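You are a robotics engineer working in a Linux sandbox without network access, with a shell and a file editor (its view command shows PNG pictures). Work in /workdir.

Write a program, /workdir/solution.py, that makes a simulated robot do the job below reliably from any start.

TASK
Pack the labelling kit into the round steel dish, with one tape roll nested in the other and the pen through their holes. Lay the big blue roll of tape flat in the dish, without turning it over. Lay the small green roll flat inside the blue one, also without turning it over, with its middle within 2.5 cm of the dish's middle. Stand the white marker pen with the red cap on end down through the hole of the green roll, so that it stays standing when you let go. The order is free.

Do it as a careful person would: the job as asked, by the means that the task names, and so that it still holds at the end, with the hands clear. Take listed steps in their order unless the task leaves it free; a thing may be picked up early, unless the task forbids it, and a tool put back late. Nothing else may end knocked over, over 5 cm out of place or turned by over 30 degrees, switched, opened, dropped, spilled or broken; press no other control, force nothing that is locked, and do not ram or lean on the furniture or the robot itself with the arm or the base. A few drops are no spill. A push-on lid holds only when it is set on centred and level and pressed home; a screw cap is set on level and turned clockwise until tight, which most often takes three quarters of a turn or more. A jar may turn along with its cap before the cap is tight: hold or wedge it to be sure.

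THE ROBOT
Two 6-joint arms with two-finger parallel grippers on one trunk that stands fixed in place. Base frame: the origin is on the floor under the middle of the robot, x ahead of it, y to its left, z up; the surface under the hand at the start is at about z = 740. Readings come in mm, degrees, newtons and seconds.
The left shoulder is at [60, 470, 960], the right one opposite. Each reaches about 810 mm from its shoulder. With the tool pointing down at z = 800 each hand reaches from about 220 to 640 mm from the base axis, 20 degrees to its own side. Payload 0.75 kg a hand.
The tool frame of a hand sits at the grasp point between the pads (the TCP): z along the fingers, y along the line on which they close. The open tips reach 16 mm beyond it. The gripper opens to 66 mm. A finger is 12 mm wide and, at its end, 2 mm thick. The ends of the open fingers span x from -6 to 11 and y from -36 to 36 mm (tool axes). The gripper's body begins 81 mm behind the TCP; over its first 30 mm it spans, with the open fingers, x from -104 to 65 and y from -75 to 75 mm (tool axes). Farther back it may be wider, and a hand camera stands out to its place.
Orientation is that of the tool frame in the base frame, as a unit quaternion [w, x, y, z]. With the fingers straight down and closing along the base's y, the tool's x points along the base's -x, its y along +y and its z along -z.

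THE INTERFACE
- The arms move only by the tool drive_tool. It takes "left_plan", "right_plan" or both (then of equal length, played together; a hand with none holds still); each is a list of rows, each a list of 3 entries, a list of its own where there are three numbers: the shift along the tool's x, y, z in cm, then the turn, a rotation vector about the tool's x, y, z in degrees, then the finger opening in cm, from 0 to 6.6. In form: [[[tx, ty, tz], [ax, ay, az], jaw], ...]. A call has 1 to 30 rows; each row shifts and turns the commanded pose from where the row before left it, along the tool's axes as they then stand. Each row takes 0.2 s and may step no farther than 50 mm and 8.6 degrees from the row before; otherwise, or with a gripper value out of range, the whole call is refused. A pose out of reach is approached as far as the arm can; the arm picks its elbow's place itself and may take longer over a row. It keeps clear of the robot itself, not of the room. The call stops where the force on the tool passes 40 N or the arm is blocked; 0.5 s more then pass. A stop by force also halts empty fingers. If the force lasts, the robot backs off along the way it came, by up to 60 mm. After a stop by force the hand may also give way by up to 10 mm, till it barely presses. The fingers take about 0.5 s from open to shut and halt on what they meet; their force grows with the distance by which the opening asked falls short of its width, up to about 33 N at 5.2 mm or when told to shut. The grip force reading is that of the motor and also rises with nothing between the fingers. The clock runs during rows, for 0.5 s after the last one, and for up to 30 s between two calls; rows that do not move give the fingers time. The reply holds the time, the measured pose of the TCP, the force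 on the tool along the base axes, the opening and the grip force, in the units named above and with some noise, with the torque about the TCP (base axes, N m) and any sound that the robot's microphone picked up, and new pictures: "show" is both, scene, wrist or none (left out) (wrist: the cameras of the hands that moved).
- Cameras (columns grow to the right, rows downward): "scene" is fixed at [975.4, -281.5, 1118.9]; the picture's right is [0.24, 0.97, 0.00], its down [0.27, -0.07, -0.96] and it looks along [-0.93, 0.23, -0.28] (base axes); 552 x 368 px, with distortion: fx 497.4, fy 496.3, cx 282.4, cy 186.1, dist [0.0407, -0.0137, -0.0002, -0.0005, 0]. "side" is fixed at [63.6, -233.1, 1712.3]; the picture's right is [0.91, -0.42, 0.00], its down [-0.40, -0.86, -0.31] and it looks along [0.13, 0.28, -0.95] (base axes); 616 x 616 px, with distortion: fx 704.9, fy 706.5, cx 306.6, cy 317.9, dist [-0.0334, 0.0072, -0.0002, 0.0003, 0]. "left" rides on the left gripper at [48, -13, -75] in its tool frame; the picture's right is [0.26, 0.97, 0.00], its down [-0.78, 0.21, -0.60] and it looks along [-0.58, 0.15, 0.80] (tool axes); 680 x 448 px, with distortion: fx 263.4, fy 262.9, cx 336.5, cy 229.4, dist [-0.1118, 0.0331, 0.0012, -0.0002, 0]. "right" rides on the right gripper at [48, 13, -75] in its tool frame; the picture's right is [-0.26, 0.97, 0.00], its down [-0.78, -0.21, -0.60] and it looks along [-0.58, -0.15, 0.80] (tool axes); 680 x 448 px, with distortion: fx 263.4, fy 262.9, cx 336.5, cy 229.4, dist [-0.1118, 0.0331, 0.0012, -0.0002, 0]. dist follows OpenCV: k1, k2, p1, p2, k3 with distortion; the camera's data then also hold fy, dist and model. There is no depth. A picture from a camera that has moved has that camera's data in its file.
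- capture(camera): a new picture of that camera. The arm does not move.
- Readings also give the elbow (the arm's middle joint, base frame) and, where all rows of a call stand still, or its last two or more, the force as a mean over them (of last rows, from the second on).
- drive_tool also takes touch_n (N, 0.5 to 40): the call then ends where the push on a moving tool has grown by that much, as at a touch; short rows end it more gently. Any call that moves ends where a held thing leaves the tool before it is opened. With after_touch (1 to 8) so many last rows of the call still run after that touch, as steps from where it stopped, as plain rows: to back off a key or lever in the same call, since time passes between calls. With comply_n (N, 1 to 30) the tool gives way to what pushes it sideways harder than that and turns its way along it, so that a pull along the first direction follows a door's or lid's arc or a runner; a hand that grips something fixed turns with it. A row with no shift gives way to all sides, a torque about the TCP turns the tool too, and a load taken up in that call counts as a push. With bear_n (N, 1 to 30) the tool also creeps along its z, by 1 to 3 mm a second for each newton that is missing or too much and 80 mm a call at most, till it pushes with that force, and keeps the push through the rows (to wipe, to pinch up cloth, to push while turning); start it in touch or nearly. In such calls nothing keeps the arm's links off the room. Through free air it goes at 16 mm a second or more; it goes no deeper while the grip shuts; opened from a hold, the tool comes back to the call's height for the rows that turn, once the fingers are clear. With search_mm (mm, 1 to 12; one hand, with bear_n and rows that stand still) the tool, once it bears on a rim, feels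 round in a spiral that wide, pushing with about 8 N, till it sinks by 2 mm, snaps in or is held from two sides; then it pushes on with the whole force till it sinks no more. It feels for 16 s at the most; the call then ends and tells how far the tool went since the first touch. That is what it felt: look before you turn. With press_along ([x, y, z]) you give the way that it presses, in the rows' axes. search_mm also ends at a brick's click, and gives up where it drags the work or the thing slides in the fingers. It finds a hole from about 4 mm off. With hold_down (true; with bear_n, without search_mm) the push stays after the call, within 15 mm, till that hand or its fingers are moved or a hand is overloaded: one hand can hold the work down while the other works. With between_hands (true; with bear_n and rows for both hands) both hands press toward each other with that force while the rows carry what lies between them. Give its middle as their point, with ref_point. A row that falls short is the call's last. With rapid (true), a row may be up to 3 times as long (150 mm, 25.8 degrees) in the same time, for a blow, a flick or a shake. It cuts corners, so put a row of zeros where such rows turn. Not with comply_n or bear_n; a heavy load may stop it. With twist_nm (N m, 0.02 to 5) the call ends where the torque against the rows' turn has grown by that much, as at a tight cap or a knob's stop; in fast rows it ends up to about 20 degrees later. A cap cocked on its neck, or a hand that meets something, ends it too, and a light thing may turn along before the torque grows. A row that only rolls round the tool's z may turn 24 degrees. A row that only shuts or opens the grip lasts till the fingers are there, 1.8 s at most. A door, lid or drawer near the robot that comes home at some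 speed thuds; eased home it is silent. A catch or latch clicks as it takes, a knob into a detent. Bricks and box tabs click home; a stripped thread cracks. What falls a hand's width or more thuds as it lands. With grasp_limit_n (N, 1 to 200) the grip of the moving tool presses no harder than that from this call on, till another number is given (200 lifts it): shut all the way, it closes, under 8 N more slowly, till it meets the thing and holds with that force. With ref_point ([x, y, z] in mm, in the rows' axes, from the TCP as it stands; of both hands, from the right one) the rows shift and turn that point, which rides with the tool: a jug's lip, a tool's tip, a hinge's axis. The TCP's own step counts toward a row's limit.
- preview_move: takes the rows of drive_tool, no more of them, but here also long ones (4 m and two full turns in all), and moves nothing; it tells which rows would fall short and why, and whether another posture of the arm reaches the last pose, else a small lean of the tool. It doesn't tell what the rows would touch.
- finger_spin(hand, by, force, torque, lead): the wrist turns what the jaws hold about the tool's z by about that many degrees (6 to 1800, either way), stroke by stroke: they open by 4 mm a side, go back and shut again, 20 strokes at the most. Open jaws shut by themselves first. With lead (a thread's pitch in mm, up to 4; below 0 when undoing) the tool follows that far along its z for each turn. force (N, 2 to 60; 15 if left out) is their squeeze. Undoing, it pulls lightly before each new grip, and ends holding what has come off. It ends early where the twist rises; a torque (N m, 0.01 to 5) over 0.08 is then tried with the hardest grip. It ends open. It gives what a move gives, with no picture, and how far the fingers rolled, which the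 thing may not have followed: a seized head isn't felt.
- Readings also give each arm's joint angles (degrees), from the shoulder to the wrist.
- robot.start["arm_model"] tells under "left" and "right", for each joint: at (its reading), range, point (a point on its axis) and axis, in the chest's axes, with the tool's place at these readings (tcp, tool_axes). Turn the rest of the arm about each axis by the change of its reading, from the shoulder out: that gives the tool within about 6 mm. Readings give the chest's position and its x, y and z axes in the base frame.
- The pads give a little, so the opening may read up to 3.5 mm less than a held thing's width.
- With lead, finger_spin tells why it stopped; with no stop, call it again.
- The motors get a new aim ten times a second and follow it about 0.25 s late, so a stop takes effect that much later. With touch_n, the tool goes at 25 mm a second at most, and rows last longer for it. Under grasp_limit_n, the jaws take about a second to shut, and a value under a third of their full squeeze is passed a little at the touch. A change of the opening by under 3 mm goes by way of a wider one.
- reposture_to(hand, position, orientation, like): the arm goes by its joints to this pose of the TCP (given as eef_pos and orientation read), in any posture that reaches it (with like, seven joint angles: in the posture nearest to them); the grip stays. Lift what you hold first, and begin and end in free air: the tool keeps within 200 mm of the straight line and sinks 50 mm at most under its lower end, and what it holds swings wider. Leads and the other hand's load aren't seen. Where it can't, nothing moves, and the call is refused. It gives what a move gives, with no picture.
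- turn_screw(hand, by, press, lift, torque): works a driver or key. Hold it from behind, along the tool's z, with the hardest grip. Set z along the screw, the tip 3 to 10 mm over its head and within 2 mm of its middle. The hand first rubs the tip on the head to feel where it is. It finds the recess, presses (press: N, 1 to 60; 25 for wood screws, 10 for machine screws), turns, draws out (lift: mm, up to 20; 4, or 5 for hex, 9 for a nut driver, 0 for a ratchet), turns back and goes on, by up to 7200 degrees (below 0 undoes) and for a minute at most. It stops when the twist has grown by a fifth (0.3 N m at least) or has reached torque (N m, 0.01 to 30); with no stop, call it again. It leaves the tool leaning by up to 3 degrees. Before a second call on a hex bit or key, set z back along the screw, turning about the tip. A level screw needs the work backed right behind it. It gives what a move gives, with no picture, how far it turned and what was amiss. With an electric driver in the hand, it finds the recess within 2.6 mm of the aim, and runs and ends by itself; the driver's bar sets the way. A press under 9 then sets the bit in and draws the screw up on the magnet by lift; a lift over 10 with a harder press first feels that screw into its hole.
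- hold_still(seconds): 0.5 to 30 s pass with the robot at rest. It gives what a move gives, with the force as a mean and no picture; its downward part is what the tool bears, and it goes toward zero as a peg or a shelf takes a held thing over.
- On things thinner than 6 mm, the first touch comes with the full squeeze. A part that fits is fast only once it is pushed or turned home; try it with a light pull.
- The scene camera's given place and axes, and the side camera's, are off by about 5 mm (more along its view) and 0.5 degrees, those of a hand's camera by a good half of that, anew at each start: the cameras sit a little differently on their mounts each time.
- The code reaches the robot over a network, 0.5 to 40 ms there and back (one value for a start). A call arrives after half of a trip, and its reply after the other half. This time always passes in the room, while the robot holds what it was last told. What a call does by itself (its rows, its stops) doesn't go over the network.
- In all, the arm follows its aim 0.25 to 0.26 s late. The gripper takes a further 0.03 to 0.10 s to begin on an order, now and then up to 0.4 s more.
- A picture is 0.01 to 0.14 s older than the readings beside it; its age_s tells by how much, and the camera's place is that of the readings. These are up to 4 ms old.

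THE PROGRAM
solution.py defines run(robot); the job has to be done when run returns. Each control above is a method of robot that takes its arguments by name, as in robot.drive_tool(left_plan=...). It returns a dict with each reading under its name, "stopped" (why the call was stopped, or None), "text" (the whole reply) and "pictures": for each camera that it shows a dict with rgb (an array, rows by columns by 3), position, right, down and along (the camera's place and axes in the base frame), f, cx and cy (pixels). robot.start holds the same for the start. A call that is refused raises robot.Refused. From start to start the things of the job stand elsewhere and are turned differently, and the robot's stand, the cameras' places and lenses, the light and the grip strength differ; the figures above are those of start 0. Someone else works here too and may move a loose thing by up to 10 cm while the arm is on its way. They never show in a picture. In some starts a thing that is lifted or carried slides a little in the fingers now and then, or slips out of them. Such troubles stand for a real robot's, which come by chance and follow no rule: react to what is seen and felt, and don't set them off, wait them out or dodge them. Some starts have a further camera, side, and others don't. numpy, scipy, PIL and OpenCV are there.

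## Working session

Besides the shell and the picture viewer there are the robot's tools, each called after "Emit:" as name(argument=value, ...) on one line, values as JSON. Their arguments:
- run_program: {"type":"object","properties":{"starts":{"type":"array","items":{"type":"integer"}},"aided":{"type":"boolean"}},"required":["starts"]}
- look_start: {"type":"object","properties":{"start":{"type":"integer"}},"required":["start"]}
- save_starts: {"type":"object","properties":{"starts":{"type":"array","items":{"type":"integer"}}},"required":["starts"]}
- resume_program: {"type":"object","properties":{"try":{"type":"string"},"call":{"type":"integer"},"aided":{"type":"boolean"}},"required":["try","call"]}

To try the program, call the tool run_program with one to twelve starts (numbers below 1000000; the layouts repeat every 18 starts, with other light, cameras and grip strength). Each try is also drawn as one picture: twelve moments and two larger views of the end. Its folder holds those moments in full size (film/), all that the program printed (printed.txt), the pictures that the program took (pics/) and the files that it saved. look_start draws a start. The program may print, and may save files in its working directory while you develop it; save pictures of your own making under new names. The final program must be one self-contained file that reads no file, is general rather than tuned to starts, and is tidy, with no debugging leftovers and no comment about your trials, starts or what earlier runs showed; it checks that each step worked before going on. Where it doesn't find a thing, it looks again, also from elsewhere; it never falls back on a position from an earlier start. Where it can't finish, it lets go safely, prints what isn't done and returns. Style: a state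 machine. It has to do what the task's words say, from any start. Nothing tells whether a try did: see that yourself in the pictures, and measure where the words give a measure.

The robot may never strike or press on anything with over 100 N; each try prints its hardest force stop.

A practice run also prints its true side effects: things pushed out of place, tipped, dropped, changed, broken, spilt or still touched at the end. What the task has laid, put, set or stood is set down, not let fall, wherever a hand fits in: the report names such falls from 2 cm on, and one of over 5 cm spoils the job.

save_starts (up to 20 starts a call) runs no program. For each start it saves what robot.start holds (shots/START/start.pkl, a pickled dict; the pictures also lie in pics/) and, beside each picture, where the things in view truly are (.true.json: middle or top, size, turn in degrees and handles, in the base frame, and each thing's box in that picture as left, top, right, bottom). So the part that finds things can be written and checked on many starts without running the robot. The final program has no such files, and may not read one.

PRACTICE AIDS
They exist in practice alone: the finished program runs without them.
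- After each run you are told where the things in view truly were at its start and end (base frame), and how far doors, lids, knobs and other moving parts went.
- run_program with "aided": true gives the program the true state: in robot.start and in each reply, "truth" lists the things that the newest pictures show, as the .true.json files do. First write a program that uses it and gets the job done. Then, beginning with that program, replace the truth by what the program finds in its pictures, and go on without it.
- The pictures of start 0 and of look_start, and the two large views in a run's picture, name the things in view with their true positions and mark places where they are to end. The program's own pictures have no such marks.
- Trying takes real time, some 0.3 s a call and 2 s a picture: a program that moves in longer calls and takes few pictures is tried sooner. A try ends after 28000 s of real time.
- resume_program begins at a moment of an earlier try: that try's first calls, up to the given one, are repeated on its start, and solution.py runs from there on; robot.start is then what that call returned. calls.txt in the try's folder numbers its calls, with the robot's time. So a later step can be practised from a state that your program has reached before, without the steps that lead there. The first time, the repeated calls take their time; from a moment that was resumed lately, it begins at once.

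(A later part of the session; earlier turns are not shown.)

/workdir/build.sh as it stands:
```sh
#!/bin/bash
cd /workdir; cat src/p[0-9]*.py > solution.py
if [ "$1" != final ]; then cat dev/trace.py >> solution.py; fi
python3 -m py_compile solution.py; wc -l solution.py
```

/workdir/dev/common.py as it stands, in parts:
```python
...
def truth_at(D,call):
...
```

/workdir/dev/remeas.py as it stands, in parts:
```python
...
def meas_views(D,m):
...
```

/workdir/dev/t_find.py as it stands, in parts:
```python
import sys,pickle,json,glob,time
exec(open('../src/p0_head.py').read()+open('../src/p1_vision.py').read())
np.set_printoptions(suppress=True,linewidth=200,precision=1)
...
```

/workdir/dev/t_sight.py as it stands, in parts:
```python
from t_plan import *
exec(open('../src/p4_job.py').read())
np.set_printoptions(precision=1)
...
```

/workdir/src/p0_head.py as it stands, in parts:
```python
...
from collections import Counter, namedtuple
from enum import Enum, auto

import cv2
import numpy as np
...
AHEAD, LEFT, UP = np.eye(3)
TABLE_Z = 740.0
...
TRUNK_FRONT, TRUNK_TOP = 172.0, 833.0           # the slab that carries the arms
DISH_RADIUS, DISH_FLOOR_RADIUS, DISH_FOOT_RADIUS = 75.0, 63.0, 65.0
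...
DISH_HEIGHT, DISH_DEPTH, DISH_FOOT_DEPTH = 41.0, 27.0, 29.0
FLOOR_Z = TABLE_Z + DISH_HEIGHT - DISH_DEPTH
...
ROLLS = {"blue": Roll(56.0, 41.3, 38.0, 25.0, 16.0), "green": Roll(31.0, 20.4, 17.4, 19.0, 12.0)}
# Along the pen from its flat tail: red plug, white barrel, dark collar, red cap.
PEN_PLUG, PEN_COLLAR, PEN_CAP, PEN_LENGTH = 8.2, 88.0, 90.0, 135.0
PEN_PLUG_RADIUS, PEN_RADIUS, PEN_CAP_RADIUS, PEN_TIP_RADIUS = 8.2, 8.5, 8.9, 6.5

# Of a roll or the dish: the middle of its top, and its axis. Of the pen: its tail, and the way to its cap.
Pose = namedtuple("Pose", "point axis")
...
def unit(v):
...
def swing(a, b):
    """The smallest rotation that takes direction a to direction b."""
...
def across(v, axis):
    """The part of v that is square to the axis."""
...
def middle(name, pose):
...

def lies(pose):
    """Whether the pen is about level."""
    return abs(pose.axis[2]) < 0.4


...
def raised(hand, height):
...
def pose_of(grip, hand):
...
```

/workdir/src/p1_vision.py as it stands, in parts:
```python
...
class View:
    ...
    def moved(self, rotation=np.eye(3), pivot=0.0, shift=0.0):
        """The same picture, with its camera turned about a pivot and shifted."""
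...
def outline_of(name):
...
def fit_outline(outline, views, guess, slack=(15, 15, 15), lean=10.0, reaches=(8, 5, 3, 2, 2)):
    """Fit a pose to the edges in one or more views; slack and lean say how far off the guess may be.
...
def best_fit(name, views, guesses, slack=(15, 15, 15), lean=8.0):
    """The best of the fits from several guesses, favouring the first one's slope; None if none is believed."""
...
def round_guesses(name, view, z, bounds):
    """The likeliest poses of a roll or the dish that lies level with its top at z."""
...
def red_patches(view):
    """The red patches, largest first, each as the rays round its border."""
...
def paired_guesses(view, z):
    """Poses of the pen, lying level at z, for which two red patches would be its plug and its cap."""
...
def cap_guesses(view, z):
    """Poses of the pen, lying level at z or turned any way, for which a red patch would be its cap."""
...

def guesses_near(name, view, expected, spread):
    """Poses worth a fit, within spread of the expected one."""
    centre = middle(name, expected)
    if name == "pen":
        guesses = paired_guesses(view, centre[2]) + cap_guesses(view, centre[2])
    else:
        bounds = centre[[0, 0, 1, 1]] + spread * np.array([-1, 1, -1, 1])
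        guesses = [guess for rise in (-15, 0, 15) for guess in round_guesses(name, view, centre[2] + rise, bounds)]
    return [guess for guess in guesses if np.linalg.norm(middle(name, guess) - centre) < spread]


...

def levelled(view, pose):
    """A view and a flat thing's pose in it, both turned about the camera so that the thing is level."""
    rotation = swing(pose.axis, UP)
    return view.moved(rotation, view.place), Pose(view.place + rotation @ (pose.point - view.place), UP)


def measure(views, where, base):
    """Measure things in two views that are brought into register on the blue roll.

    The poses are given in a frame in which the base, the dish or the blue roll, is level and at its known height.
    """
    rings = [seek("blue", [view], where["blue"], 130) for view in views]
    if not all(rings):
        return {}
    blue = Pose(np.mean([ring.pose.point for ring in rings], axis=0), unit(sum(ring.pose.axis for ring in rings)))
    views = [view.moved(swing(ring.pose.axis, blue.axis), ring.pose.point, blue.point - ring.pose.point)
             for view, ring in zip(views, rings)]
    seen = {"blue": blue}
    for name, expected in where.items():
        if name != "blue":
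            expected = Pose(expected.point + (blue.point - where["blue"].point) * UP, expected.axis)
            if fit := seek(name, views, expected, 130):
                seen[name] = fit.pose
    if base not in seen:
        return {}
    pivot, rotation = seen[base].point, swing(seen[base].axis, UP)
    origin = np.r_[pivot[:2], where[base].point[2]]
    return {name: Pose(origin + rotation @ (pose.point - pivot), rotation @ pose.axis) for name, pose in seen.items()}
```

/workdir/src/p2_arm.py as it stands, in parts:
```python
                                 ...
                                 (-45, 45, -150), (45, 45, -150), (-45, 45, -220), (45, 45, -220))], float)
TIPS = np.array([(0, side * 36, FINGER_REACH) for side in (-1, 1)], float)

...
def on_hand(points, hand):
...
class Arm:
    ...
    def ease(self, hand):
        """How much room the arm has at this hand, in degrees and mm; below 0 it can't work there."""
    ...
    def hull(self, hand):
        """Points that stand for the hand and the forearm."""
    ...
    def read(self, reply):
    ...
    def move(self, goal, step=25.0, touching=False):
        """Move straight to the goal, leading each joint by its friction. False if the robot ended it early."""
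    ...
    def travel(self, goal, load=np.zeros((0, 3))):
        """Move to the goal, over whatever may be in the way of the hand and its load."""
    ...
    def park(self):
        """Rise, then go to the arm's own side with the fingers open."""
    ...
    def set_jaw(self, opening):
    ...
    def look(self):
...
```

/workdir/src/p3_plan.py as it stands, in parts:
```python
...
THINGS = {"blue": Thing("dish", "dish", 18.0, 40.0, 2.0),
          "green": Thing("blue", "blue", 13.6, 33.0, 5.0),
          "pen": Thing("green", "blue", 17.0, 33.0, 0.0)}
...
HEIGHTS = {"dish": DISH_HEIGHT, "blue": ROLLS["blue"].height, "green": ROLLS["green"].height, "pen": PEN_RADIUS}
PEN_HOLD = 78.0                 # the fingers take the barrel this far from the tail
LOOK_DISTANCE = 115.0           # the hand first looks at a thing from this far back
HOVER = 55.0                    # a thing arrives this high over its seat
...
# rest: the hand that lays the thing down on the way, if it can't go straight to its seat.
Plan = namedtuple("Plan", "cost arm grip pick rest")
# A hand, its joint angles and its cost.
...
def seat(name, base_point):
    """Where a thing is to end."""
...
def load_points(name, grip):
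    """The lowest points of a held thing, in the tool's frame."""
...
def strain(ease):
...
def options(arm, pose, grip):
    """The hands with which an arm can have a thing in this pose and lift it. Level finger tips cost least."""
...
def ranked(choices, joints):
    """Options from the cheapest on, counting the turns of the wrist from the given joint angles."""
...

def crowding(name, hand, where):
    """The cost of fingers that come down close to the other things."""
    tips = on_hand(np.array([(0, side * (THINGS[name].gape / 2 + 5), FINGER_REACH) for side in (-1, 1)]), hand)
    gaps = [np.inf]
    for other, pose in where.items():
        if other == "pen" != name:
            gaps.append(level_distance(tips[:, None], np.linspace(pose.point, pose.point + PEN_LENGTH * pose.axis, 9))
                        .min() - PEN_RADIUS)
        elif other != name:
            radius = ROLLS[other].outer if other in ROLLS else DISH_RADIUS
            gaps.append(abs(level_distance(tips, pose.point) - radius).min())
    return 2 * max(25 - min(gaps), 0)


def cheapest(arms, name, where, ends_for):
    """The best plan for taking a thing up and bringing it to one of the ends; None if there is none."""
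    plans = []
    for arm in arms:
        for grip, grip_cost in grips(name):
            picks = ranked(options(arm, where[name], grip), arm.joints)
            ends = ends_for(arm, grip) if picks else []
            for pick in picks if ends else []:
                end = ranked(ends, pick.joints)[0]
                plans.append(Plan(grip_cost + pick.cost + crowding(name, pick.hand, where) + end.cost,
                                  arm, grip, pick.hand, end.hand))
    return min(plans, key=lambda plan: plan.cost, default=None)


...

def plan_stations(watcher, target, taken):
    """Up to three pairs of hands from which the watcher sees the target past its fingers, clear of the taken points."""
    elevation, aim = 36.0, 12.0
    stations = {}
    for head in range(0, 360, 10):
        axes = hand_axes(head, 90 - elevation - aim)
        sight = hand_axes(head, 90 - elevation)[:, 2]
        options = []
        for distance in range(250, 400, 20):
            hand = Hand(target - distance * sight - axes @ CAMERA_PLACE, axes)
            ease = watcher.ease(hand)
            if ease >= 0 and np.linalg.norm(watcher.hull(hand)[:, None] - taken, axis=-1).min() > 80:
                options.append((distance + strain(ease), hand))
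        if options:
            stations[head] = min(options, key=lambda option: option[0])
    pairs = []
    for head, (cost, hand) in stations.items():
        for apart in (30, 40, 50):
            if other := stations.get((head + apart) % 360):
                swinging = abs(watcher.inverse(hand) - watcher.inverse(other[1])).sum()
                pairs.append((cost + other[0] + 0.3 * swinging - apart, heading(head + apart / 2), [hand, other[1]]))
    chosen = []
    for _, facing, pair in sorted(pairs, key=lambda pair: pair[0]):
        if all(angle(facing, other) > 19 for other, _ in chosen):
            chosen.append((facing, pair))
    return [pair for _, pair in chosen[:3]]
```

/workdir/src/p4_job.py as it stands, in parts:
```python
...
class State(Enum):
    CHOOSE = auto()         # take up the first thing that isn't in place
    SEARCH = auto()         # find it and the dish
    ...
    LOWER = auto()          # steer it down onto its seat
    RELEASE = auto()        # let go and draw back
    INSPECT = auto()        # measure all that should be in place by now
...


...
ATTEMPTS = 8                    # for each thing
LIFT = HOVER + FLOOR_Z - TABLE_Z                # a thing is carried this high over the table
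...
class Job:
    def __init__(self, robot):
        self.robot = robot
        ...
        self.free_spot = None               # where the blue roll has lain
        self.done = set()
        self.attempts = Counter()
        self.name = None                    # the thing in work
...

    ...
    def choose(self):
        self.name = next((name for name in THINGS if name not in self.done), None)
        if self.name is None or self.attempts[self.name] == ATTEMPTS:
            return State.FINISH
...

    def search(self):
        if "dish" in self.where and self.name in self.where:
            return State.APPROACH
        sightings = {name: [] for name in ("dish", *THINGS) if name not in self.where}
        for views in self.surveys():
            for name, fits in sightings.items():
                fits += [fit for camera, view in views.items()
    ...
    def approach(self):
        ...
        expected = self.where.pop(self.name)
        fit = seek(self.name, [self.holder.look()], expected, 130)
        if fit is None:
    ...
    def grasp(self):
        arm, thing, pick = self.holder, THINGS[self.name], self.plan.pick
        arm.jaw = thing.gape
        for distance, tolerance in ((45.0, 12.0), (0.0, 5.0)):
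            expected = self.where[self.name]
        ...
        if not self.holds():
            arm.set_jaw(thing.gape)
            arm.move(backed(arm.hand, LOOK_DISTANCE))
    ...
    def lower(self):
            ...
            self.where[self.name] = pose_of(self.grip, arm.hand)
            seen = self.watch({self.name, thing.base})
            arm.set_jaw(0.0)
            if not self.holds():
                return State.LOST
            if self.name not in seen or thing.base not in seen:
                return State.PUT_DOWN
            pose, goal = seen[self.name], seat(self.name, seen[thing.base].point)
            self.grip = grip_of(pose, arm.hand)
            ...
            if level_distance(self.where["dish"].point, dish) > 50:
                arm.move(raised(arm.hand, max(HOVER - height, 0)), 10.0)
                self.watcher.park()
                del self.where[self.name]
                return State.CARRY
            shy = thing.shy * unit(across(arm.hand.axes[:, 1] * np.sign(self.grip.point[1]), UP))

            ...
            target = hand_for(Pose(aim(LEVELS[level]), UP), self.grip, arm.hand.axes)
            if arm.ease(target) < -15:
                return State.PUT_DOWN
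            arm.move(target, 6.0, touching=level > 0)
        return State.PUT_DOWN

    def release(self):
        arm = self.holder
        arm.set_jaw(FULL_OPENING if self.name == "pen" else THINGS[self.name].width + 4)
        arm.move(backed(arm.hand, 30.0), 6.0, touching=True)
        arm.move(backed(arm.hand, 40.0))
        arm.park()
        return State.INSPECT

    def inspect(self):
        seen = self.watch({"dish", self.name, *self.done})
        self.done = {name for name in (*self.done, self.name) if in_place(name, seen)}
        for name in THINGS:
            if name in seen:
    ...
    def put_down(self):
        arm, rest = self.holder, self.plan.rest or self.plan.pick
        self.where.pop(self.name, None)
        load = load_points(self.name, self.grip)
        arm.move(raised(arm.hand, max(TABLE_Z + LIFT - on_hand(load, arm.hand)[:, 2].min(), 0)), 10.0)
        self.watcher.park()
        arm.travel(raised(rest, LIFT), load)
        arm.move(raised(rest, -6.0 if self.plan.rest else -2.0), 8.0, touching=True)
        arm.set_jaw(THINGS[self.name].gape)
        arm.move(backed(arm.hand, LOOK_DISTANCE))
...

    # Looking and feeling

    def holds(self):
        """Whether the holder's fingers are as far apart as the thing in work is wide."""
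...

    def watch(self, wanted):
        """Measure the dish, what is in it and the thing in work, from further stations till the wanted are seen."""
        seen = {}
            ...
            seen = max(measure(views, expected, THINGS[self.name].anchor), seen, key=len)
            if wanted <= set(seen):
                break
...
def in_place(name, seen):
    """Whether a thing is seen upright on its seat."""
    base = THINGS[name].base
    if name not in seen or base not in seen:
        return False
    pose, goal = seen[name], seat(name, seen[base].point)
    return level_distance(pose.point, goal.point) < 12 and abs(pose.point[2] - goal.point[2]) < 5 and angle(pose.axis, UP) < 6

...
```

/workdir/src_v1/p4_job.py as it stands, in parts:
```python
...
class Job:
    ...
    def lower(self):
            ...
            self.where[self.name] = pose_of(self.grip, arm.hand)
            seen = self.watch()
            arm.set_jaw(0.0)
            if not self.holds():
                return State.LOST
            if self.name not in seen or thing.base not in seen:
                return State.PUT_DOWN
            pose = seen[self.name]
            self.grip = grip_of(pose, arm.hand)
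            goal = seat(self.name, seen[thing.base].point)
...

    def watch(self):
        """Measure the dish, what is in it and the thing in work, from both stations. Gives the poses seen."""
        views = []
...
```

View /workdir/v/a.png

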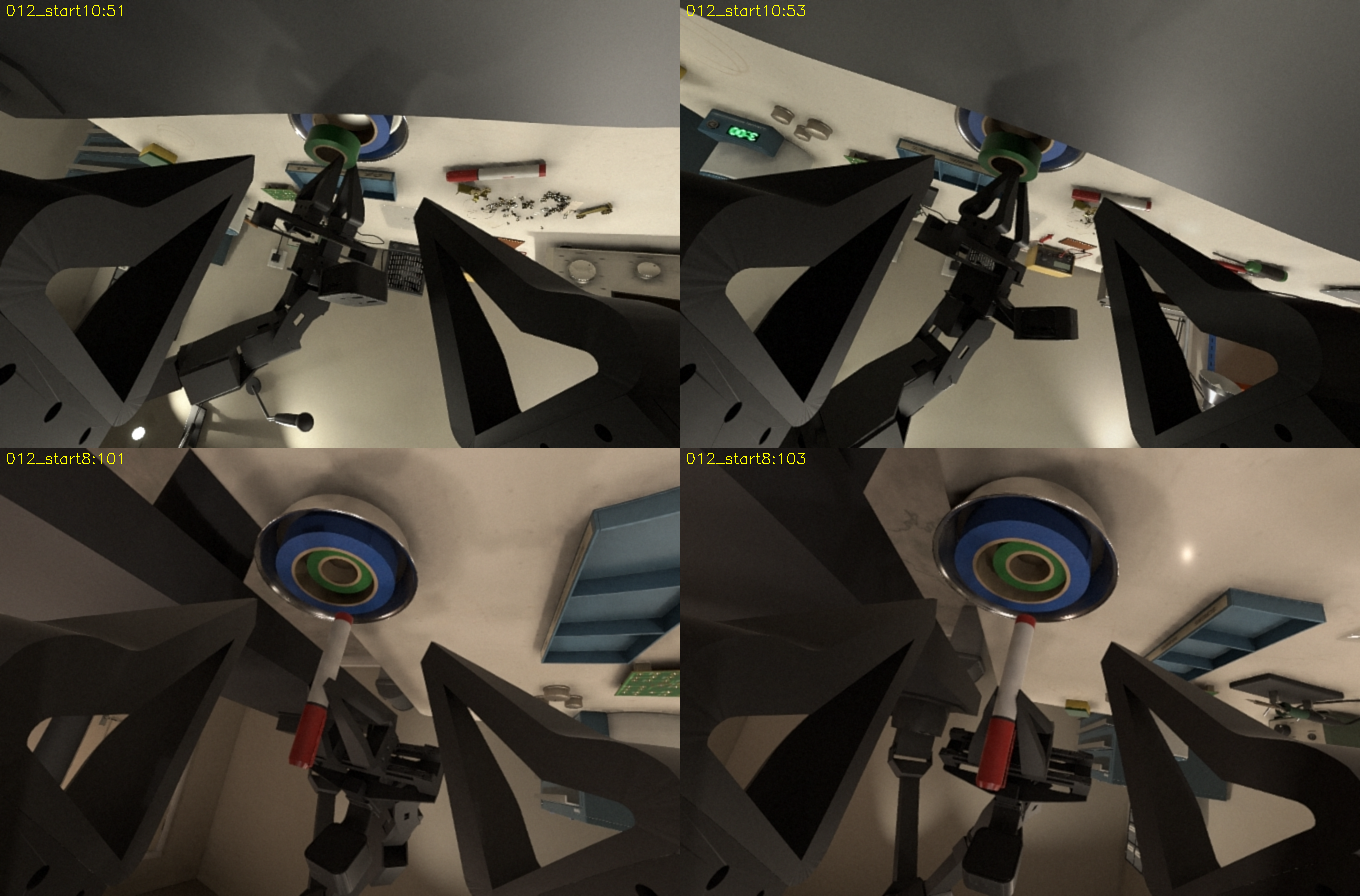

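```bash
cd /workdir; cp -r src src_v2; python3 - <<'E'
import re
def sub(f,a,b,n=1):
    s=open(f).read(); assert s.count(a)>=1,(f,a); assert n==0 or s.count(a)==n,(f,a,s.count(a)); open(f,'w').write(s.replace(a,b))
f='src/p0_head.py'
sub(f,"from enum import Enum, auto\n","from enum import Enum, auto\nfrom itertools import product, takewhile\n")
sub(f,'''def lies(pose):''','''def distance_to(name, pose, points):
    """How far points are from a thing; 0 inside it."""
    inner, outer, low, high = SECTIONS[name]
    along = (points - pose.point) @ pose.axis
    radial = np.linalg.norm(across(points - pose.point, pose.axis), axis=-1)
    return np.hypot(radial - radial.clip(inner, outer), along - along.clip(low, high))


def lies(pose):''')
sub(f,'''# Of a roll or the dish:''','''# Each thing as a tube: its inner and outer radius, and its ends along its axis.
SECTIONS = {"dish": (DISH_RADIUS - 5, DISH_RADIUS, -DISH_HEIGHT, 0), "pen": (0, PEN_CAP_RADIUS, 0, PEN_LENGTH),
            **{name: (roll.hole, roll.outer, -roll.height, 0) for name, roll in ROLLS.items()}}

# Of a roll or the dish:''')

f='src/p1_vision.py'
sub(f,'''def guesses_near(''','''def crossed_guesses(views, expected):
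    """Poses of the pen, turned about as expected, whose cap would be a red patch that both views show."""
    guesses = []
    places = np.array([view.place for view in views])
    for rays in product(*([patch.mean(0) for patch in red_patches(view)[:6]] for view in views)):
        ranges = np.linalg.lstsq(np.transpose(rays) * [1, -1], places[1] - places[0], rcond=None)[0]
        ends = places + ranges[:, None] * rays
        if np.linalg.norm(ends[0] - ends[1]) < 12:
            cap = ends.mean(0)
            guesses += [Pose(cap - (PEN_CAP + PEN_LENGTH) / 2 * axis, axis)
                        for axis in (expected.axis, unit(cap - expected.point))]
    return guesses


def guesses_near(''')
s=open(f).read()
a=s.index('def guesses_near('); b=s.index('def levelled(')
s=s[:a]+'''def guesses_near(name, view, centre, spread):
    """Poses worth a fit, round about a point."""
    if name == "pen":
        return paired_guesses(view, centre[2]) + cap_guesses(view, centre[2])
    bounds = centre[[0, 0, 1, 1]] + spread * np.array([-1, 1, -1, 1])
    return [guess for rise in (-15, 0, 15) for guess in round_guesses(name, view, centre[2] + rise, bounds)]


def seek(name, views, expected, spread=130.0):
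    """Measure a thing within spread of its expected pose. A weak fit is believed only close to that pose."""
    centre = middle(name, expected)

    def shift(pose):
        return np.linalg.norm(middle(name, pose) - centre)

    guesses = [guess for view in views for guess in guesses_near(name, view, centre, spread)]
    if name == "pen" and len(views) == 2:
        guesses += crossed_guesses(views, expected)
    fit = best_fit(name, views, [expected] + [guess for guess in guesses if shift(guess) < spread])
    return fit if fit and (fit.support > 1.3 or shift(fit.pose) < 50) else None


'''+s[b:]
open(f,'w').write(s)
sub(f,'where["blue"], 130)','where["blue"])')
sub(f,'seek(name, views, expected, 130)','seek(name, views, expected)')
sub(f,'''    origin = np.r_[pivot[:2], where[base].point[2]]''','''    origin = np.r_[pivot[:2], FLOOR_Z + (DISH_DEPTH if base == "dish" else ROLLS[base].height)]''')

f='src/p3_plan.py'
s=open(f).read()
a=s.index('def crowding('); b=s.index('def cheapest(')
s=s[:a]+'''def finger_room(name, hand, where):
    """How near the fingers, opened just enough for a thing, come to the other things."""
    backs = FINGER_BACK + (THINGS[name].width / 2 + PLAY) * LEFT
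    points = on_hand(np.vstack([backs, backs * [1, -1, 1]]), hand)
    return min(distance_to(other, pose, points).min() for other, pose in where.items() if other != name)


'''+s[b:]
open(f,'w').write(s)
sub(f,'''                end = ranked(ends, pick.joints)[0]
                plans.append(Plan(grip_cost + pick.cost + crowding(name, pick.hand, where) + end.cost,
                                  arm, grip, pick.hand, end.hand))
''','''                end, room = ranked(ends, pick.joints)[0], finger_room(name, pick.hand, where)
                if room > 0:
                    gape = min(THINGS[name].width + 2 * max(room, PLAY), THINGS[name].gape)
                    cost = grip_cost + pick.cost + end.cost + 2 * max(30 - room, 0) + 8 * max(10 - room, 0)
                    plans.append(Plan(cost, arm, grip, gape, pick.hand, end.hand))
''')
sub(f,'"cost arm grip pick rest"','"cost arm grip gape pick rest"')
sub(f,'''PEN_HOLD = 78.0 ''','''PLAY = 4.0                      # the least gap between an open finger and the thing that it takes
PEN_HOLD = 78.0 ''')
sub(f,'''            if ease >= 0 and np.linalg.norm(watcher.hull(hand)[:, None] - taken, axis=-1).min() > 80:
                options.append((distance + strain(ease), hand))
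''','''            if ease >= 0 and np.linalg.norm(watcher.hull(hand)[:, None] - taken, axis=-1).min() > 80:
                options.append((distance + strain(ease) + 4 * hidden(target, target - distance * sight), hand))
''')
sub(f,'''def plan_stations(''','''def hidden(dish, eye):
    """How much of the dish's near side lies behind the trunk's edge for a camera."""
    shadow = TRUNK_FRONT + max(TRUNK_FRONT - eye[0], 0) * (TRUNK_TOP - dish[2]) / (eye[2] - TRUNK_TOP)
    return max(shadow + 15 - (dish[0] - DISH_RADIUS), 0)


def plan_stations(''')
sub('src/p2_arm.py','''TIPS = np.array(''','''# Points up the back of a finger, from its inner face.
FINGER_BACK = np.array([(3, 3, 16), (6, 8, 6), (8, 12, -4), (8, 20, -25)], float)
TIPS = np.array(''')

f='src/p4_job.py'
sub(f,'''    RELEASE = auto() ''','''    RISE = auto()           # take it up again, to come at the seat anew
    RELEASE = auto() ''')
sub(f,"self.done = set()\n","self.done = []                      # the things that are in place\n")
sub(f,"self.attempts[self.name] == ATTEMPTS","self.attempts[self.name] >= ATTEMPTS")
sub(f,'''            if "dish" in self.where and self.name in self.where:
                return State.APPROACH
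        return State.FINISH''','''            if "dish" in self.where and self.name in self.where:
                for name in set(self.done) & set(sightings):
                    self.where[name] = seat(name, self.where["dish"].point)
                return State.APPROACH
        return State.FINISH''')
sub(f,"seek(self.name, [self.holder.look()], expected, 130)","seek(self.name, [self.holder.look()], expected)")
sub(f,'''        arm, thing, pick = self.holder, THINGS[self.name], self.plan.pick
        arm.jaw = thing.gape
        for distance, tolerance in ((45.0, 12.0), (0.0, 5.0)):''','''        arm, pick = self.holder, self.plan.pick
        arm.jaw = self.plan.gape
        for distance, tolerance in ((45.0, 12.0), (0.0, 7.0)):''')
sub(f,"arm.set_jaw(thing.gape)","arm.set_jaw(self.plan.gape)")
sub(f,"arm.set_jaw(THINGS[self.name].gape)","arm.set_jaw(self.plan.gape)")
sub(f,'''            seen = self.watch({self.name, thing.base})
            arm.set_jaw(0.0)
            if not self.holds():
                return State.LOST
            if self.name not in seen or thing.base not in seen:
                return State.PUT_DOWN
''','''            seen = self.watch()
            del self.where[self.name]
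            arm.set_jaw(0.0)
            if not self.holds():
                return State.LOST
            if self.name not in seen or thing.base not in seen:
                return State.PUT_DOWN
''')
sub(f,'''                arm.move(raised(arm.hand, max(HOVER - height, 0)), 10.0)
                self.watcher.park()
                del self.where[self.name]
                return State.CARRY
''','''                return State.RISE
''')
sub(f,'''            if arm.ease(target) < -15:
                return State.PUT_DOWN
            arm.move(target, 6.0, touching=level > 0)
        return State.PUT_DOWN

    def release(self):
        arm = self.holder
''','''            if arm.ease(target) < -15:
                return State.RISE
            arm.move(target, 6.0, touching=level > 0)
        return State.PUT_DOWN

    def rise(self):
        self.lift_load()
        self.attempts[self.name] += 1
        return State.CARRY if self.attempts[self.name] < ATTEMPTS else State.PUT_DOWN

    def release(self):
        arm = self.holder
        self.where[self.name] = pose_of(self.grip, arm.hand)
''')
sub(f,'''        seen = self.watch({"dish", self.name, *self.done})
        self.done = {name for name in (*self.done, self.name) if in_place(name, seen)}
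''','''        seen = self.watch()
        self.done = list(takewhile(lambda name: in_place(name, seen) if {name, THINGS[name].base} <= set(seen)
                                   else name in self.done, THINGS))
''')
sub(f,'''        self.where.pop(self.name, None)
        load = load_points(self.name, self.grip)
        arm.move(raised(arm.hand, max(TABLE_Z + LIFT - on_hand(load, arm.hand)[:, 2].min(), 0)), 10.0)
        self.watcher.park()
        arm.travel(raised(rest, LIFT), load)
''','''        self.lift_load()
        arm.travel(raised(rest, LIFT), load_points(self.name, self.grip))
''')
sub(f,'''    # Looking and feeling

''','''    # Helpers

    def lift_load(self):
        """Bring the held thing up to the height for carrying, and the watcher out of its way."""
        arm = self.holder
        lowest = on_hand(load_points(self.name, self.grip), arm.hand)[:, 2].min()
        arm.move(raised(arm.hand, max(TABLE_Z + LIFT - lowest, 0)), 10.0)
        self.watcher.park()

''')
sub(f,'''    def watch(self, wanted):
        """Measure the dish, what is in it and the thing in work, from further stations till the wanted are seen."""''','''    def watch(self):
        """Measure the dish, what is in it and the thing in work; from further stations if it or its base is missed."""''')
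sub(f,"if wanted <= set(seen):","if {self.name, THINGS[self.name].base} <= set(seen):")
sub(f,'''    """Whether a thing is seen upright on its seat."""
    base = THINGS[name].base
    if name not in seen or base not in seen:
        return False
    pose, goal = seen[name], seat(name, seen[base].point)
''','''    """Whether a thing is seen upright on its seat."""
    pose, goal = seen[name], seat(name, seen[THINGS[name].base].point)
''')
E
./build.sh; cd dev; sed -i 's/,130)/)/g' ov.py; python3 remeas.py 012_start9 012_start11 012_start8 | grep -a "pen\|p " | cut -c1-170;  python3 remeas.py 012_start7 | sed -n 6,10p; cat t_mc.py
```

```text
1238 solution.py
012_start9 [96, 98] LOW dish [ 0.3  0.5 -0.6] pen [ 1.3  0.7 -1.1] green [0.4 0.2 0.1] b 0.0/0 d 0.3/0 p 7.2/84 g 0.2/0 {} 2.0
012_start9 [100, 102] LOW dish [ 0.3  0.4 -0.6] pen [ 1.5  1.3 -1.3] green [ 0.6 -0.1  0.2] b 0.0/0 d 0.3/0 p 7.0/84 g 0.2/0 {} 1.6
012_start9 [105, 107] LOW dish [ 0.2  0.5 -0.7] pen [ 1.8  0.7 -2. ] green [0.5 0.  0.1] b 0.0/0 d 0.4/0 p 3.8/88 g 0.3/0 {} 1.6
012_start9 [110, 112] LOW dish [ 0.1  0.4 -0.7] pen [ 1.5  0.5 -2.3] green [ 0.5 -0.   0.1] b 0.0/0 d 0.3/0 p 0.2/92 g 0.2/0 {} 1.6
012_start9 [135, 137] LOW dish [ 0.3  0.5 -0.5] pen [ 2.5  0.7 -0.3] green [0.5 0.1 0.1] b 0.0/0 d 0.4/0 p 4.8/89 g 0.2/0 {} 1.5
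012_start9 [139, 141] LOW dish [ 0.2  0.4 -0.6] pen [ 2.4  0.5 -0.9] green [ 0.6 -0.1  0.2] b 0.0/0 d 0.3/0 p 5.0/89 g 0.1/0 {} 2.3
012_start9 [144, 146] LOW dish [ 0.4  0.2 -0.4] pen [ 1.6  1.1 -0.4] green [ 0.6 -0.   0.2] b 0.0/0 d 0.5/0 p 1.0/90 g 0.2/0 {} 2.0
012_start9 [149, 151] LOW dish [ 0.2  0.6 -0.7] pen [ 1.7  1.2 -0.2] green [0.6 0.  0.2] b 0.0/0 d 0.5/0 p 2.2/91 g 0.2/0 {} 1.7
012_start9 [154, 156] LOW dish [ 0.1  0.7 -0.8] pen [ 1.9  0.7 -2.7] green [ 0.6 -0.   0.2] b 0.0/0 d 0.3/0 p 1.5/91 g 0.1/0 {} 1.5
012_start9 [163, 165] INS dish [ 0.3  0.6 -0.7] pen [1.9 0.7 0.5] green [ 0.5 -0.   0.1] b 0.0/0 d 0.3/0 p 0.3/90 g 0.1/0 {} 1.5
012_start11 [116, 118] LOW dish [ 0.  -0.5 -0.5] pen [-1.5 -0.1 -1.6] green [ 0.3 -0.6 -0. ] b 0.0/0 d 0.4/0 p 4.5/96 g 0.2/0 {} 1.6
012_start11 [120, 122] LOW dish [-0.  -0.6 -0.7] pen [-0.9 -0.3 -0.2] green [ 0.3 -0.7 -0.1] b 0.0/0 d 0.3/0 p 7.0/96 g 0.2/0 {} 1.6
012_start11 [145, 147] LOW dish [ 0.1 -0.5 -0.6] pen [-0.9  0.  -0.6] green [ 0.3 -0.6 -0.1] b 0.0/0 d 0.2/0 p 2.8/92 g 0.3/0 {} 1.6
012_start11 [150, 152] LOW dish [ 0.1 -0.6 -0.7] pen [-1.1 -1.3 -2.1] green [ 0.3 -0.7 -0.1] b 0.0/0 d 0.3/0 p 2.3/89 g 0.4/0 {} 1.7
012_start11 [155, 157] LOW dish [ 0.1 -0.7 -0.7] pen [-0.9 -0.5 -2.5] green [ 0.3 -0.7 -0.1] b 0.0/0 d 0.3/0 p 0.8/91 g 0.5/0 {} 1.7
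012_start11 [160, 162] LOW dish [ 0.1 -0.6 -0.7] pen [-0.9 -0.7 -2.4] green [ 0.3 -0.6 -0.1] b 0.0/0 d 0.2/0 p 0.3/91 g 0.3/0 {} 1.7
012_start11 [165, 167] LOW dish [ 0.1 -0.6 -0.8] pen [-0.8  0.4 -2.3] green [ 0.3 -0.6  0. ] b 0.0/0 d 0.2/0 p 0.3/91 g 0.3/0 {} 1.6
012_start11 [170, 172] LOW dish [ 0.1 -0.7 -0.9] pen [-0.7 -0.1 -2.8] green [ 0.3 -0.7 -0.1] b 0.0/0 d 0.2/0 p 0.8/91 g 0.3/0 {} 1.4
012_start11 [180, 182] INS dish [ 0.  -0.5 -0.6] pen [-1.  -0.   0.3] green [ 0.3 -0.6 -0.1] b 0.0/0 d 0.3/0 p 0.2/90 g 0.4/0 {} 1.4
012_start8 [105, 107] LOW dish [-1.  -0.5 -0.6] pen [-0.9  0.7 -0.1] green [-0.8 -0.5 -0.1] b 0.0/0 d 0.3/0 p 3.8/85 g 0.3/0 {} 1.4
012_start8 [110, 112] LOW dish [-0.4 -0.4 -1. ] pen [-0.3 -0.1 -2.8] green [-0.7 -0.5 -0. ] b 0.0/0 d 0.2/0 p 5.2/85 g 0.3/0 {} 1.7
012_start8 [115, 117] LOW dish [-0.6 -0.4 -0.8] pen [ 0.  -1.4 -3.1] green [-0.7 -0.5 -0. ] b 0.0/0 d 0.1/0 p 2.1/88 g 0.4/0 {} 2.3
012_start8 [120, 122] LOW dish [-0.3 -0.4 -1.1] pen [-2.3  0.1 -2.2] green [-0.6 -0.5 -0.1] b 0.0/0 d 0.2/0 p 0.4/90 g 0.3/0 {} 1.7
012_start8 [125, 127] LOW dish [-0.6 -0.4 -0.9] pen [-1.3 -0.7 -2.6] green [-0.6 -0.5 -0. ] b 0.0/0 d 0.1/0 p 0.3/90 g 0.3/0 {} 2.3
012_start8 [130, 132] LOW dish [-0.7 -0.2 -0.5] pen [-0.8 -0.2 -2.1] green [-0.6 -0.5 -0. ] b 0.0/0 d 0.5/0 p 0.1/90 g 0.3/0 {} 2.3
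012_start8 [135, 137] LOW dish [-1.  -0.1 -0.4] pen [-1.5  0.1 -0.1] green [-0.7 -0.5  0. ] b 0.0/0 d 0.7/0 p 1.0/90 g 0.3/0 {} 1.9
012_start8 [144, 146] INS dish [-0.9 -0.4 -0.4] pen [-0.6 -0.6 -0.2] green [-0.8 -0.5  0.1] b 0.0/0 d 0.4/0 p 0.5/90 g 0.3/0 {} 1.8
012_start7 [58, 60] LOW green [ 0.8 -0.3 -0.6] b 0.0/0 g 0.4/1 {} 0.6
012_start7 [63, 65] LOW green [ 0.4 -0.4 -1.2] b 0.0/0 g 0.4/0 {} 0.5
012_start7 [68, 70] LOW dish [ 0.6 -0.5 -0.3] green [-0.3 -0.7 -0.9] b 0.0/0 d 0.8/0 g 0.3/1 {} 0.5
012_start7 [73, 75] LOW green [-0.4 -0.4 -0.6] b 0.0/0 g 0.4/0 {} 0.5
012_start7 [82, 84] INS green [-0.2  0.2  0.1] b 0.0/0 g 0.5/0 {} 0.6
from t_plan import *
rng=np.random.default_rng(int(sys.argv[1])); bad=Counter(); tot=Counter()
for s in range(18):
    r=Rb(); r.start=pickle.load(open(f'../shots/{s}/start.pkl','rb')); W0=layout(s); room=Room({}); arms=[Arm(r,h,room) for h in ('left','right')]
    for a in arms: a.joints=a.inverse(Hand(np.array([300,np.sign(a.shoulder[1])*350,1000.]),hand_axes(0)))
    line=f'{s:2d} '
    for n in sys.argv[3:]:
      line+=' '+n[0]+':'
      for k in range(int(sys.argv[2])):
        W=dict(W0)
        while k:
            d=heading(rng.uniform(0,360))*rng.uniform(56,100); W[n]=Pose(W0[n].point+d,W0[n].axis); m=middle(n,W[n])
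            if m[0]>TRUNK_FRONT+(ROLLS[n].outer+15 if n in ROLLS else 90 if n=='dish' else 20+67*abs(W[n].axis[0])) and (n=='dish' or level_distance(m,W['dish'].point)>125): break
        room.where=W; m=n if n!='dish' else 'pen'
        p=plan_job(arms,m,W,W0['blue'].point); tot[n]+=1
        if not p: bad[n]+=1; line+=' --%s'%ii(middle(n,W[n])[:2]); continue
        q=p.arm.inverse(p.pick); tilt=np.degrees(np.arcsin(-p.grip.axis[2] if m=='pen' else p.grip.axis[0]))
        line+=' | %s c%d e%d t%d r%d'%(p.arm.side[0],p.cost,p.arm.ease(p.pick),round(tilt),round(np.degrees(np.arcsin(abs(p.pick.axes[2,1])))))
        if p.rest: line+=' VIA'; continue
        pl=ranked(seatings(p.arm,m,p.grip,W['dish'].point),q)[0]
        st=plan_stations(arms[1-arms.index(p.arm)],W['dish'].point,np.vstack([p.arm.hull(raised(pl[0],h)) for h in (0,HOVER)]))
        line+=' e%d s%d'%(p.arm.ease(pl[0]),len(st))
    print(line,flush=True)
print(bad,tot)
```

```bash
cd /workdir/dev; python3 ov.py pen 190 012_start11:7 012_start11:8 012_start9:8 012_start9:9
```

```text
012_start11:7 2.1 tail:0.0 plug end:0.0 collar:1.0 tip:0.0 plug -1:0.0 plug 1:0.0 barrel -1:0.9 barrel 1:0.9 cap -1:0.5 cap 1:1.0
012_start11:7 2.0 tail:0.0 plug end:0.0 collar:1.0 tip:0.0 plug -1:0.0 plug 1:0.0 barrel -1:0.8 barrel 1:1.0 cap -1:0.1 cap 1:1.0
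012_start11:8 2.2 tail:0.0 plug end:0.0 collar:0.8 tip:1.0 plug -1:0.0 plug 1:0.0 barrel -1:1.0 barrel 1:0.9 cap -1:0.1 cap 1:1.0
012_start11:8 2.1 tail:0.0 plug end:0.0 collar:0.8 tip:1.0 plug -1:0.0 plug 1:0.0 barrel -1:0.9 barrel 1:1.0 cap -1:0.8 cap 1:1.0
012_start9:8 2.0 tail:0.0 plug end:0.0 collar:1.0 tip:0.0 plug -1:0.0 plug 1:0.0 barrel -1:0.9 barrel 1:0.8 cap -1:0.9 cap 1:0.4
012_start9:8 1.7 tail:0.0 plug end:0.0 collar:1.0 tip:0.0 plug -1:0.0 plug 1:0.0 barrel -1:0.6 barrel 1:1.0 cap -1:0.5 cap 1:0.3
012_start9:9 1.9 tail:0.0 plug end:0.0 collar:0.8 tip:1.0 plug -1:0.0 plug 1:0.0 barrel -1:1.0 barrel 1:0.8 cap -1:1.0 cap 1:0.7
012_start9:9 2.1 tail:0.0 plug end:0.0 collar:0.9 tip:1.0 plug -1:0.0 plug 1:0.0 barrel -1:0.9 barrel 1:0.9 cap -1:0.8 cap 1:1.0
```

View /workdir/v/a.png

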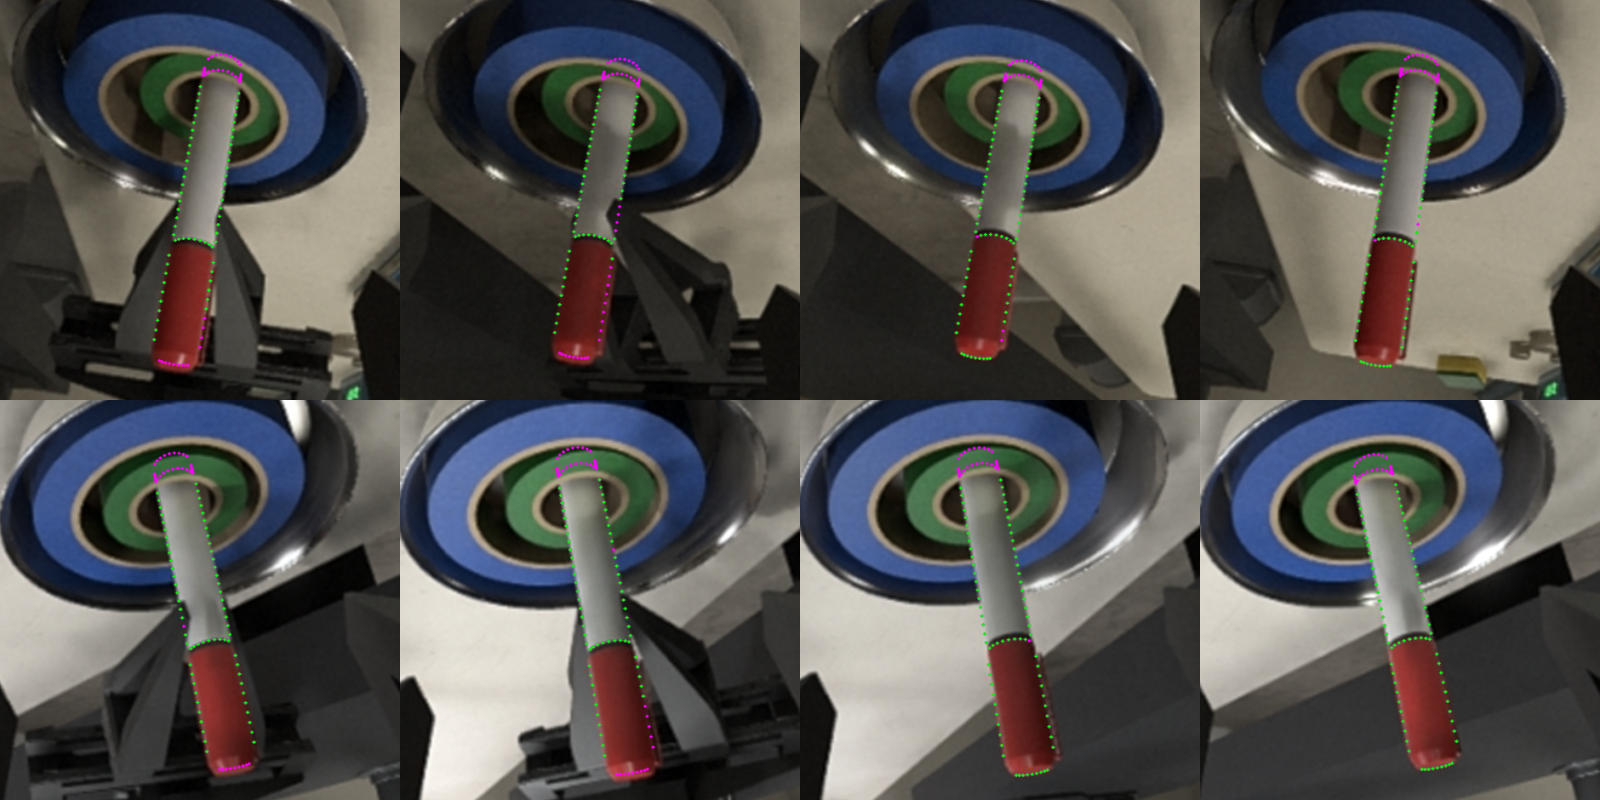

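```bash
cd /workdir/dev; nproc; cat > collar.py <<'E'
from remeas import *
import common
from multiprocessing import Pool
runs=[r.split('/')[-1] for r in sorted(glob.glob('../runs/01[012]_*'))]
def job(run):
    D=load(run); out=[]
    for m in D['meas']:
        if 'pen' not in m[4]: continue
        views=meas_views(D,m); where={k:Pose(*v) for k,v in m[2].items()}; T=truth_at(D,m[0][-1])
        if 'pen' not in T: continue
        rings=[seek("blue",[view],where["blue"]) for view in views]
        blue=Pose(np.mean([r.pose.point for r in rings],axis=0),unit(sum(r.pose.axis for r in rings)))
        views=[v.moved(swing(r.pose.axis,blue.axis),r.pose.point,blue.point-r.pose.point) for v,r in zip(views,rings)]
        R=swing(blue.axis,UP); p=Pose(*m[4]['pen']); b=Pose(*m[4]['blue'])
        g=Pose(blue.point+R.T@(p.point-b.point),R.T@p.axis); row=[T['pen']['centre'][2]]
        for c in (85,85.5,86,86.5,87,88):
            common.PEN_COLLAR=c
            pose,sh=fit_outline(outline_of('pen'),views,g)
            e=R@(middle('pen',pose)-(blue.point-12.5*blue.axis))-(np.array(T['pen']['centre'])-T['blue']['centre'])
            row+=[e[2],np.mean([s['tip'] for s in sh]),np.mean([s['collar'] for s in sh]),np.mean([s['tail']+s['plug end'] for s in sh])/2]
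        out.append(row)
    return out
A=np.array(sum(Pool(4).map(job,runs),[]))
np.set_printoptions(precision=2)
for lo,hi in ((0,835),(835,999)):
    B=A[(A[:,0]>lo)&(A[:,0]<=hi),1:]; print(len(B)); print(np.column_stack([(85,85.5,86,86.5,87,88),B.mean(0).reshape(-1,4),B.std(0)[::4]]))
E
python3 collar.py
```

```text
2
35
[[85.   -0.02  0.74  0.96  0.21  0.45]
 [85.5  -0.18  0.76  0.99  0.22  0.43]
 [86.   -0.37  0.69  0.96  0.23  0.48]
 [86.5  -0.66  0.49  0.81  0.24  0.65]
 [87.   -0.93  0.4   0.77  0.24  0.89]
 [88.   -1.41  0.39  0.91  0.24  1.24]]
32
[[85.   -0.55  0.54  0.77  0.8   0.52]
 [85.5  -0.67  0.54  0.94  0.82  0.44]
 [86.   -0.91  0.52  0.99  0.84  0.37]
 [86.5  -1.23  0.35  0.98  0.83  0.37]
 [87.   -1.51  0.26  0.91  0.83  0.38]
 [88.   -2.07  0.15  0.93  0.82  0.64]]
```

```bash
cd /workdir; sed -i 's/= 8.2, 88.0, 90.0, 135.0/= 8.2, 85.5, 88.0, 135.0/' src/p0_head.py; ./build.sh; cd dev; cat t_plan.py | head -20; time python3 t_mc.py 1 1 blue green pen
```

```text
1238 solution.py
import sys,time,pickle,glob,json
exec(''.join(open(f'../src/{f}').read() for f in ('p0_head.py','p1_vision.py','p2_arm.py','p3_plan.py')))
np.set_printoptions(suppress=True,linewidth=220,precision=0)
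NAMES={'masking tape':'blue','insulating tape':'green','steel parts dish':'dish','marker pen':'pen'}
def true_pose(t):
    n=NAMES[t['name']]; c=np.array(t['centre'])
    if n=='pen': a=heading(t['yaw']); return Pose(c-67.5*a,a)
    return Pose(np.r_[c[:2],t['foot_top_z'][1]],UP)
def layout(s):
    T={}
    for f in glob.glob(f'../shots/{s}/pics/*.true.json'):
        for t in json.load(open(f))['things']:
            if t['name'] in NAMES: T[NAMES[t['name']]]=true_pose(t)
    return T
class Rb: pass
def ii(x): return np.round(x).astype(int)
if __name__=='__main__':
 for s in range(18):
    r=Rb(); r.start=pickle.load(open(f'../shots/{s}/start.pkl','rb')); W=layout(s); room=Room(); room.dish=W['dish'].point; arms=[Arm(r,h,room) for h in ('left','right')]
    for a in arms: a.joints=a.inverse(Hand(np.array([300,np.sign(a.shoulder[1])*350,1000.]),hand_axes(0)))
 0  b: | l c43 e25 t10 r0 e5 s3 g: | r c18 e27 t20 r0 e25 s3 p: | l c80 e0 t25 r0 e14 s3
 1  b: | l c14 e26 t10 r0 e22 s3 g: | r c12 e23 t0 r0 e19 s3 p: | r c74 e6 t33 r0 e19 s3
 2  b: | l c25 e25 t10 r0 e15 s3 g: | r c5 e20 t0 r0 e24 s3 p: | l c83 e5 t33 r0 e19 s3
 3  b: | l c13 e25 t10 r0 e24 s3 g: | r c16 e23 t0 r0 e16 s3 p: | l c79 e8 t18 r0 e3 s3
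 4  b: | l c16 e24 t10 r0 e21 s3 g: | r c9 e28 t10 r0 e25 s3 p: | l c110 e9 t25 r0 e14 s3
 5  b: | l c18 e26 t10 r0 e19 s3 g: | r c42 e18 t-10 r0 e7 s3 p: | l c90 e2 t18 r0 e3 s3
 6  b: | l c49 e25 t20 r0 e5 s3 g: | r c34 e24 t0 r0 e3 s3 p: | l c81 e9 t25 r0 e12 s3
 7  b: | l c17 e24 t10 r0 e21 s3 g: | r c11 e25 t10 r0 e24 s3 p: | l c91 e0 t18 r0 e3 s3
 8  b: | l c13 e27 t10 r0 e22 s3 g: | r c12 e29 t10 r0 e23 s3 p: | r c75 e6 t33 r0 e19 s3
 9  b: | l c38 e26 t20 r0 e12 s3 g: | r c11 e24 t10 r0 e25 s3 p: | l c86 e4 t18 r0 e3 s3
10  b: | l c29 e25 t10 r0 e13 s3 g: | r c9 e25 t10 r0 e27 s3 p: | l c81 e0 t25 r0 e14 s3
11  b: | l c12 e25 t10 r0 e25 s3 g: | r c25 e24 t10 r0 e16 s3 p: | l c88 e23 t0 r0 VIA
12  b: | l c16 e24 t10 r0 e22 s3 g: | r c12 e27 t10 r0 e23 s3 p: | r c154 e10 t18 r10 e3 s3
13  b: | l c25 e25 t20 r0 e21 s3 g: | r c23 e29 t10 r0 e16 s3 p: | l c63 e18 t18 r0 e3 s3
14  b: | l c23 e27 t10 r0 e16 s3 g: | r c7 e21 t0 r0 e24 s3 p: | l c126 e12 t12 r0 VIA
15  b: | l c17 e25 t10 r0 e20 s3 g: | r c4 e23 t0 r0 e23 s3 p: | r c77 e9 t25 r0 e14 s3
16  b: | l c16 e25 t10 r0 e22 s3 g: | r c11 e25 t10 r0 e24 s3 p: | l c77 e9 t18 r0 e3 s3
17  b: | l c17 e25 t10 r0 e21 s3 g: | r c32 e25 t0 r0 e4 s3 p: | l c78 e9 t18 r0 e3 s3
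Counter() Counter({'blue': 18, 'green': 18, 'pen': 18})
real	0m34.771s
user	0m34.843s
sys	0m0.064s
```

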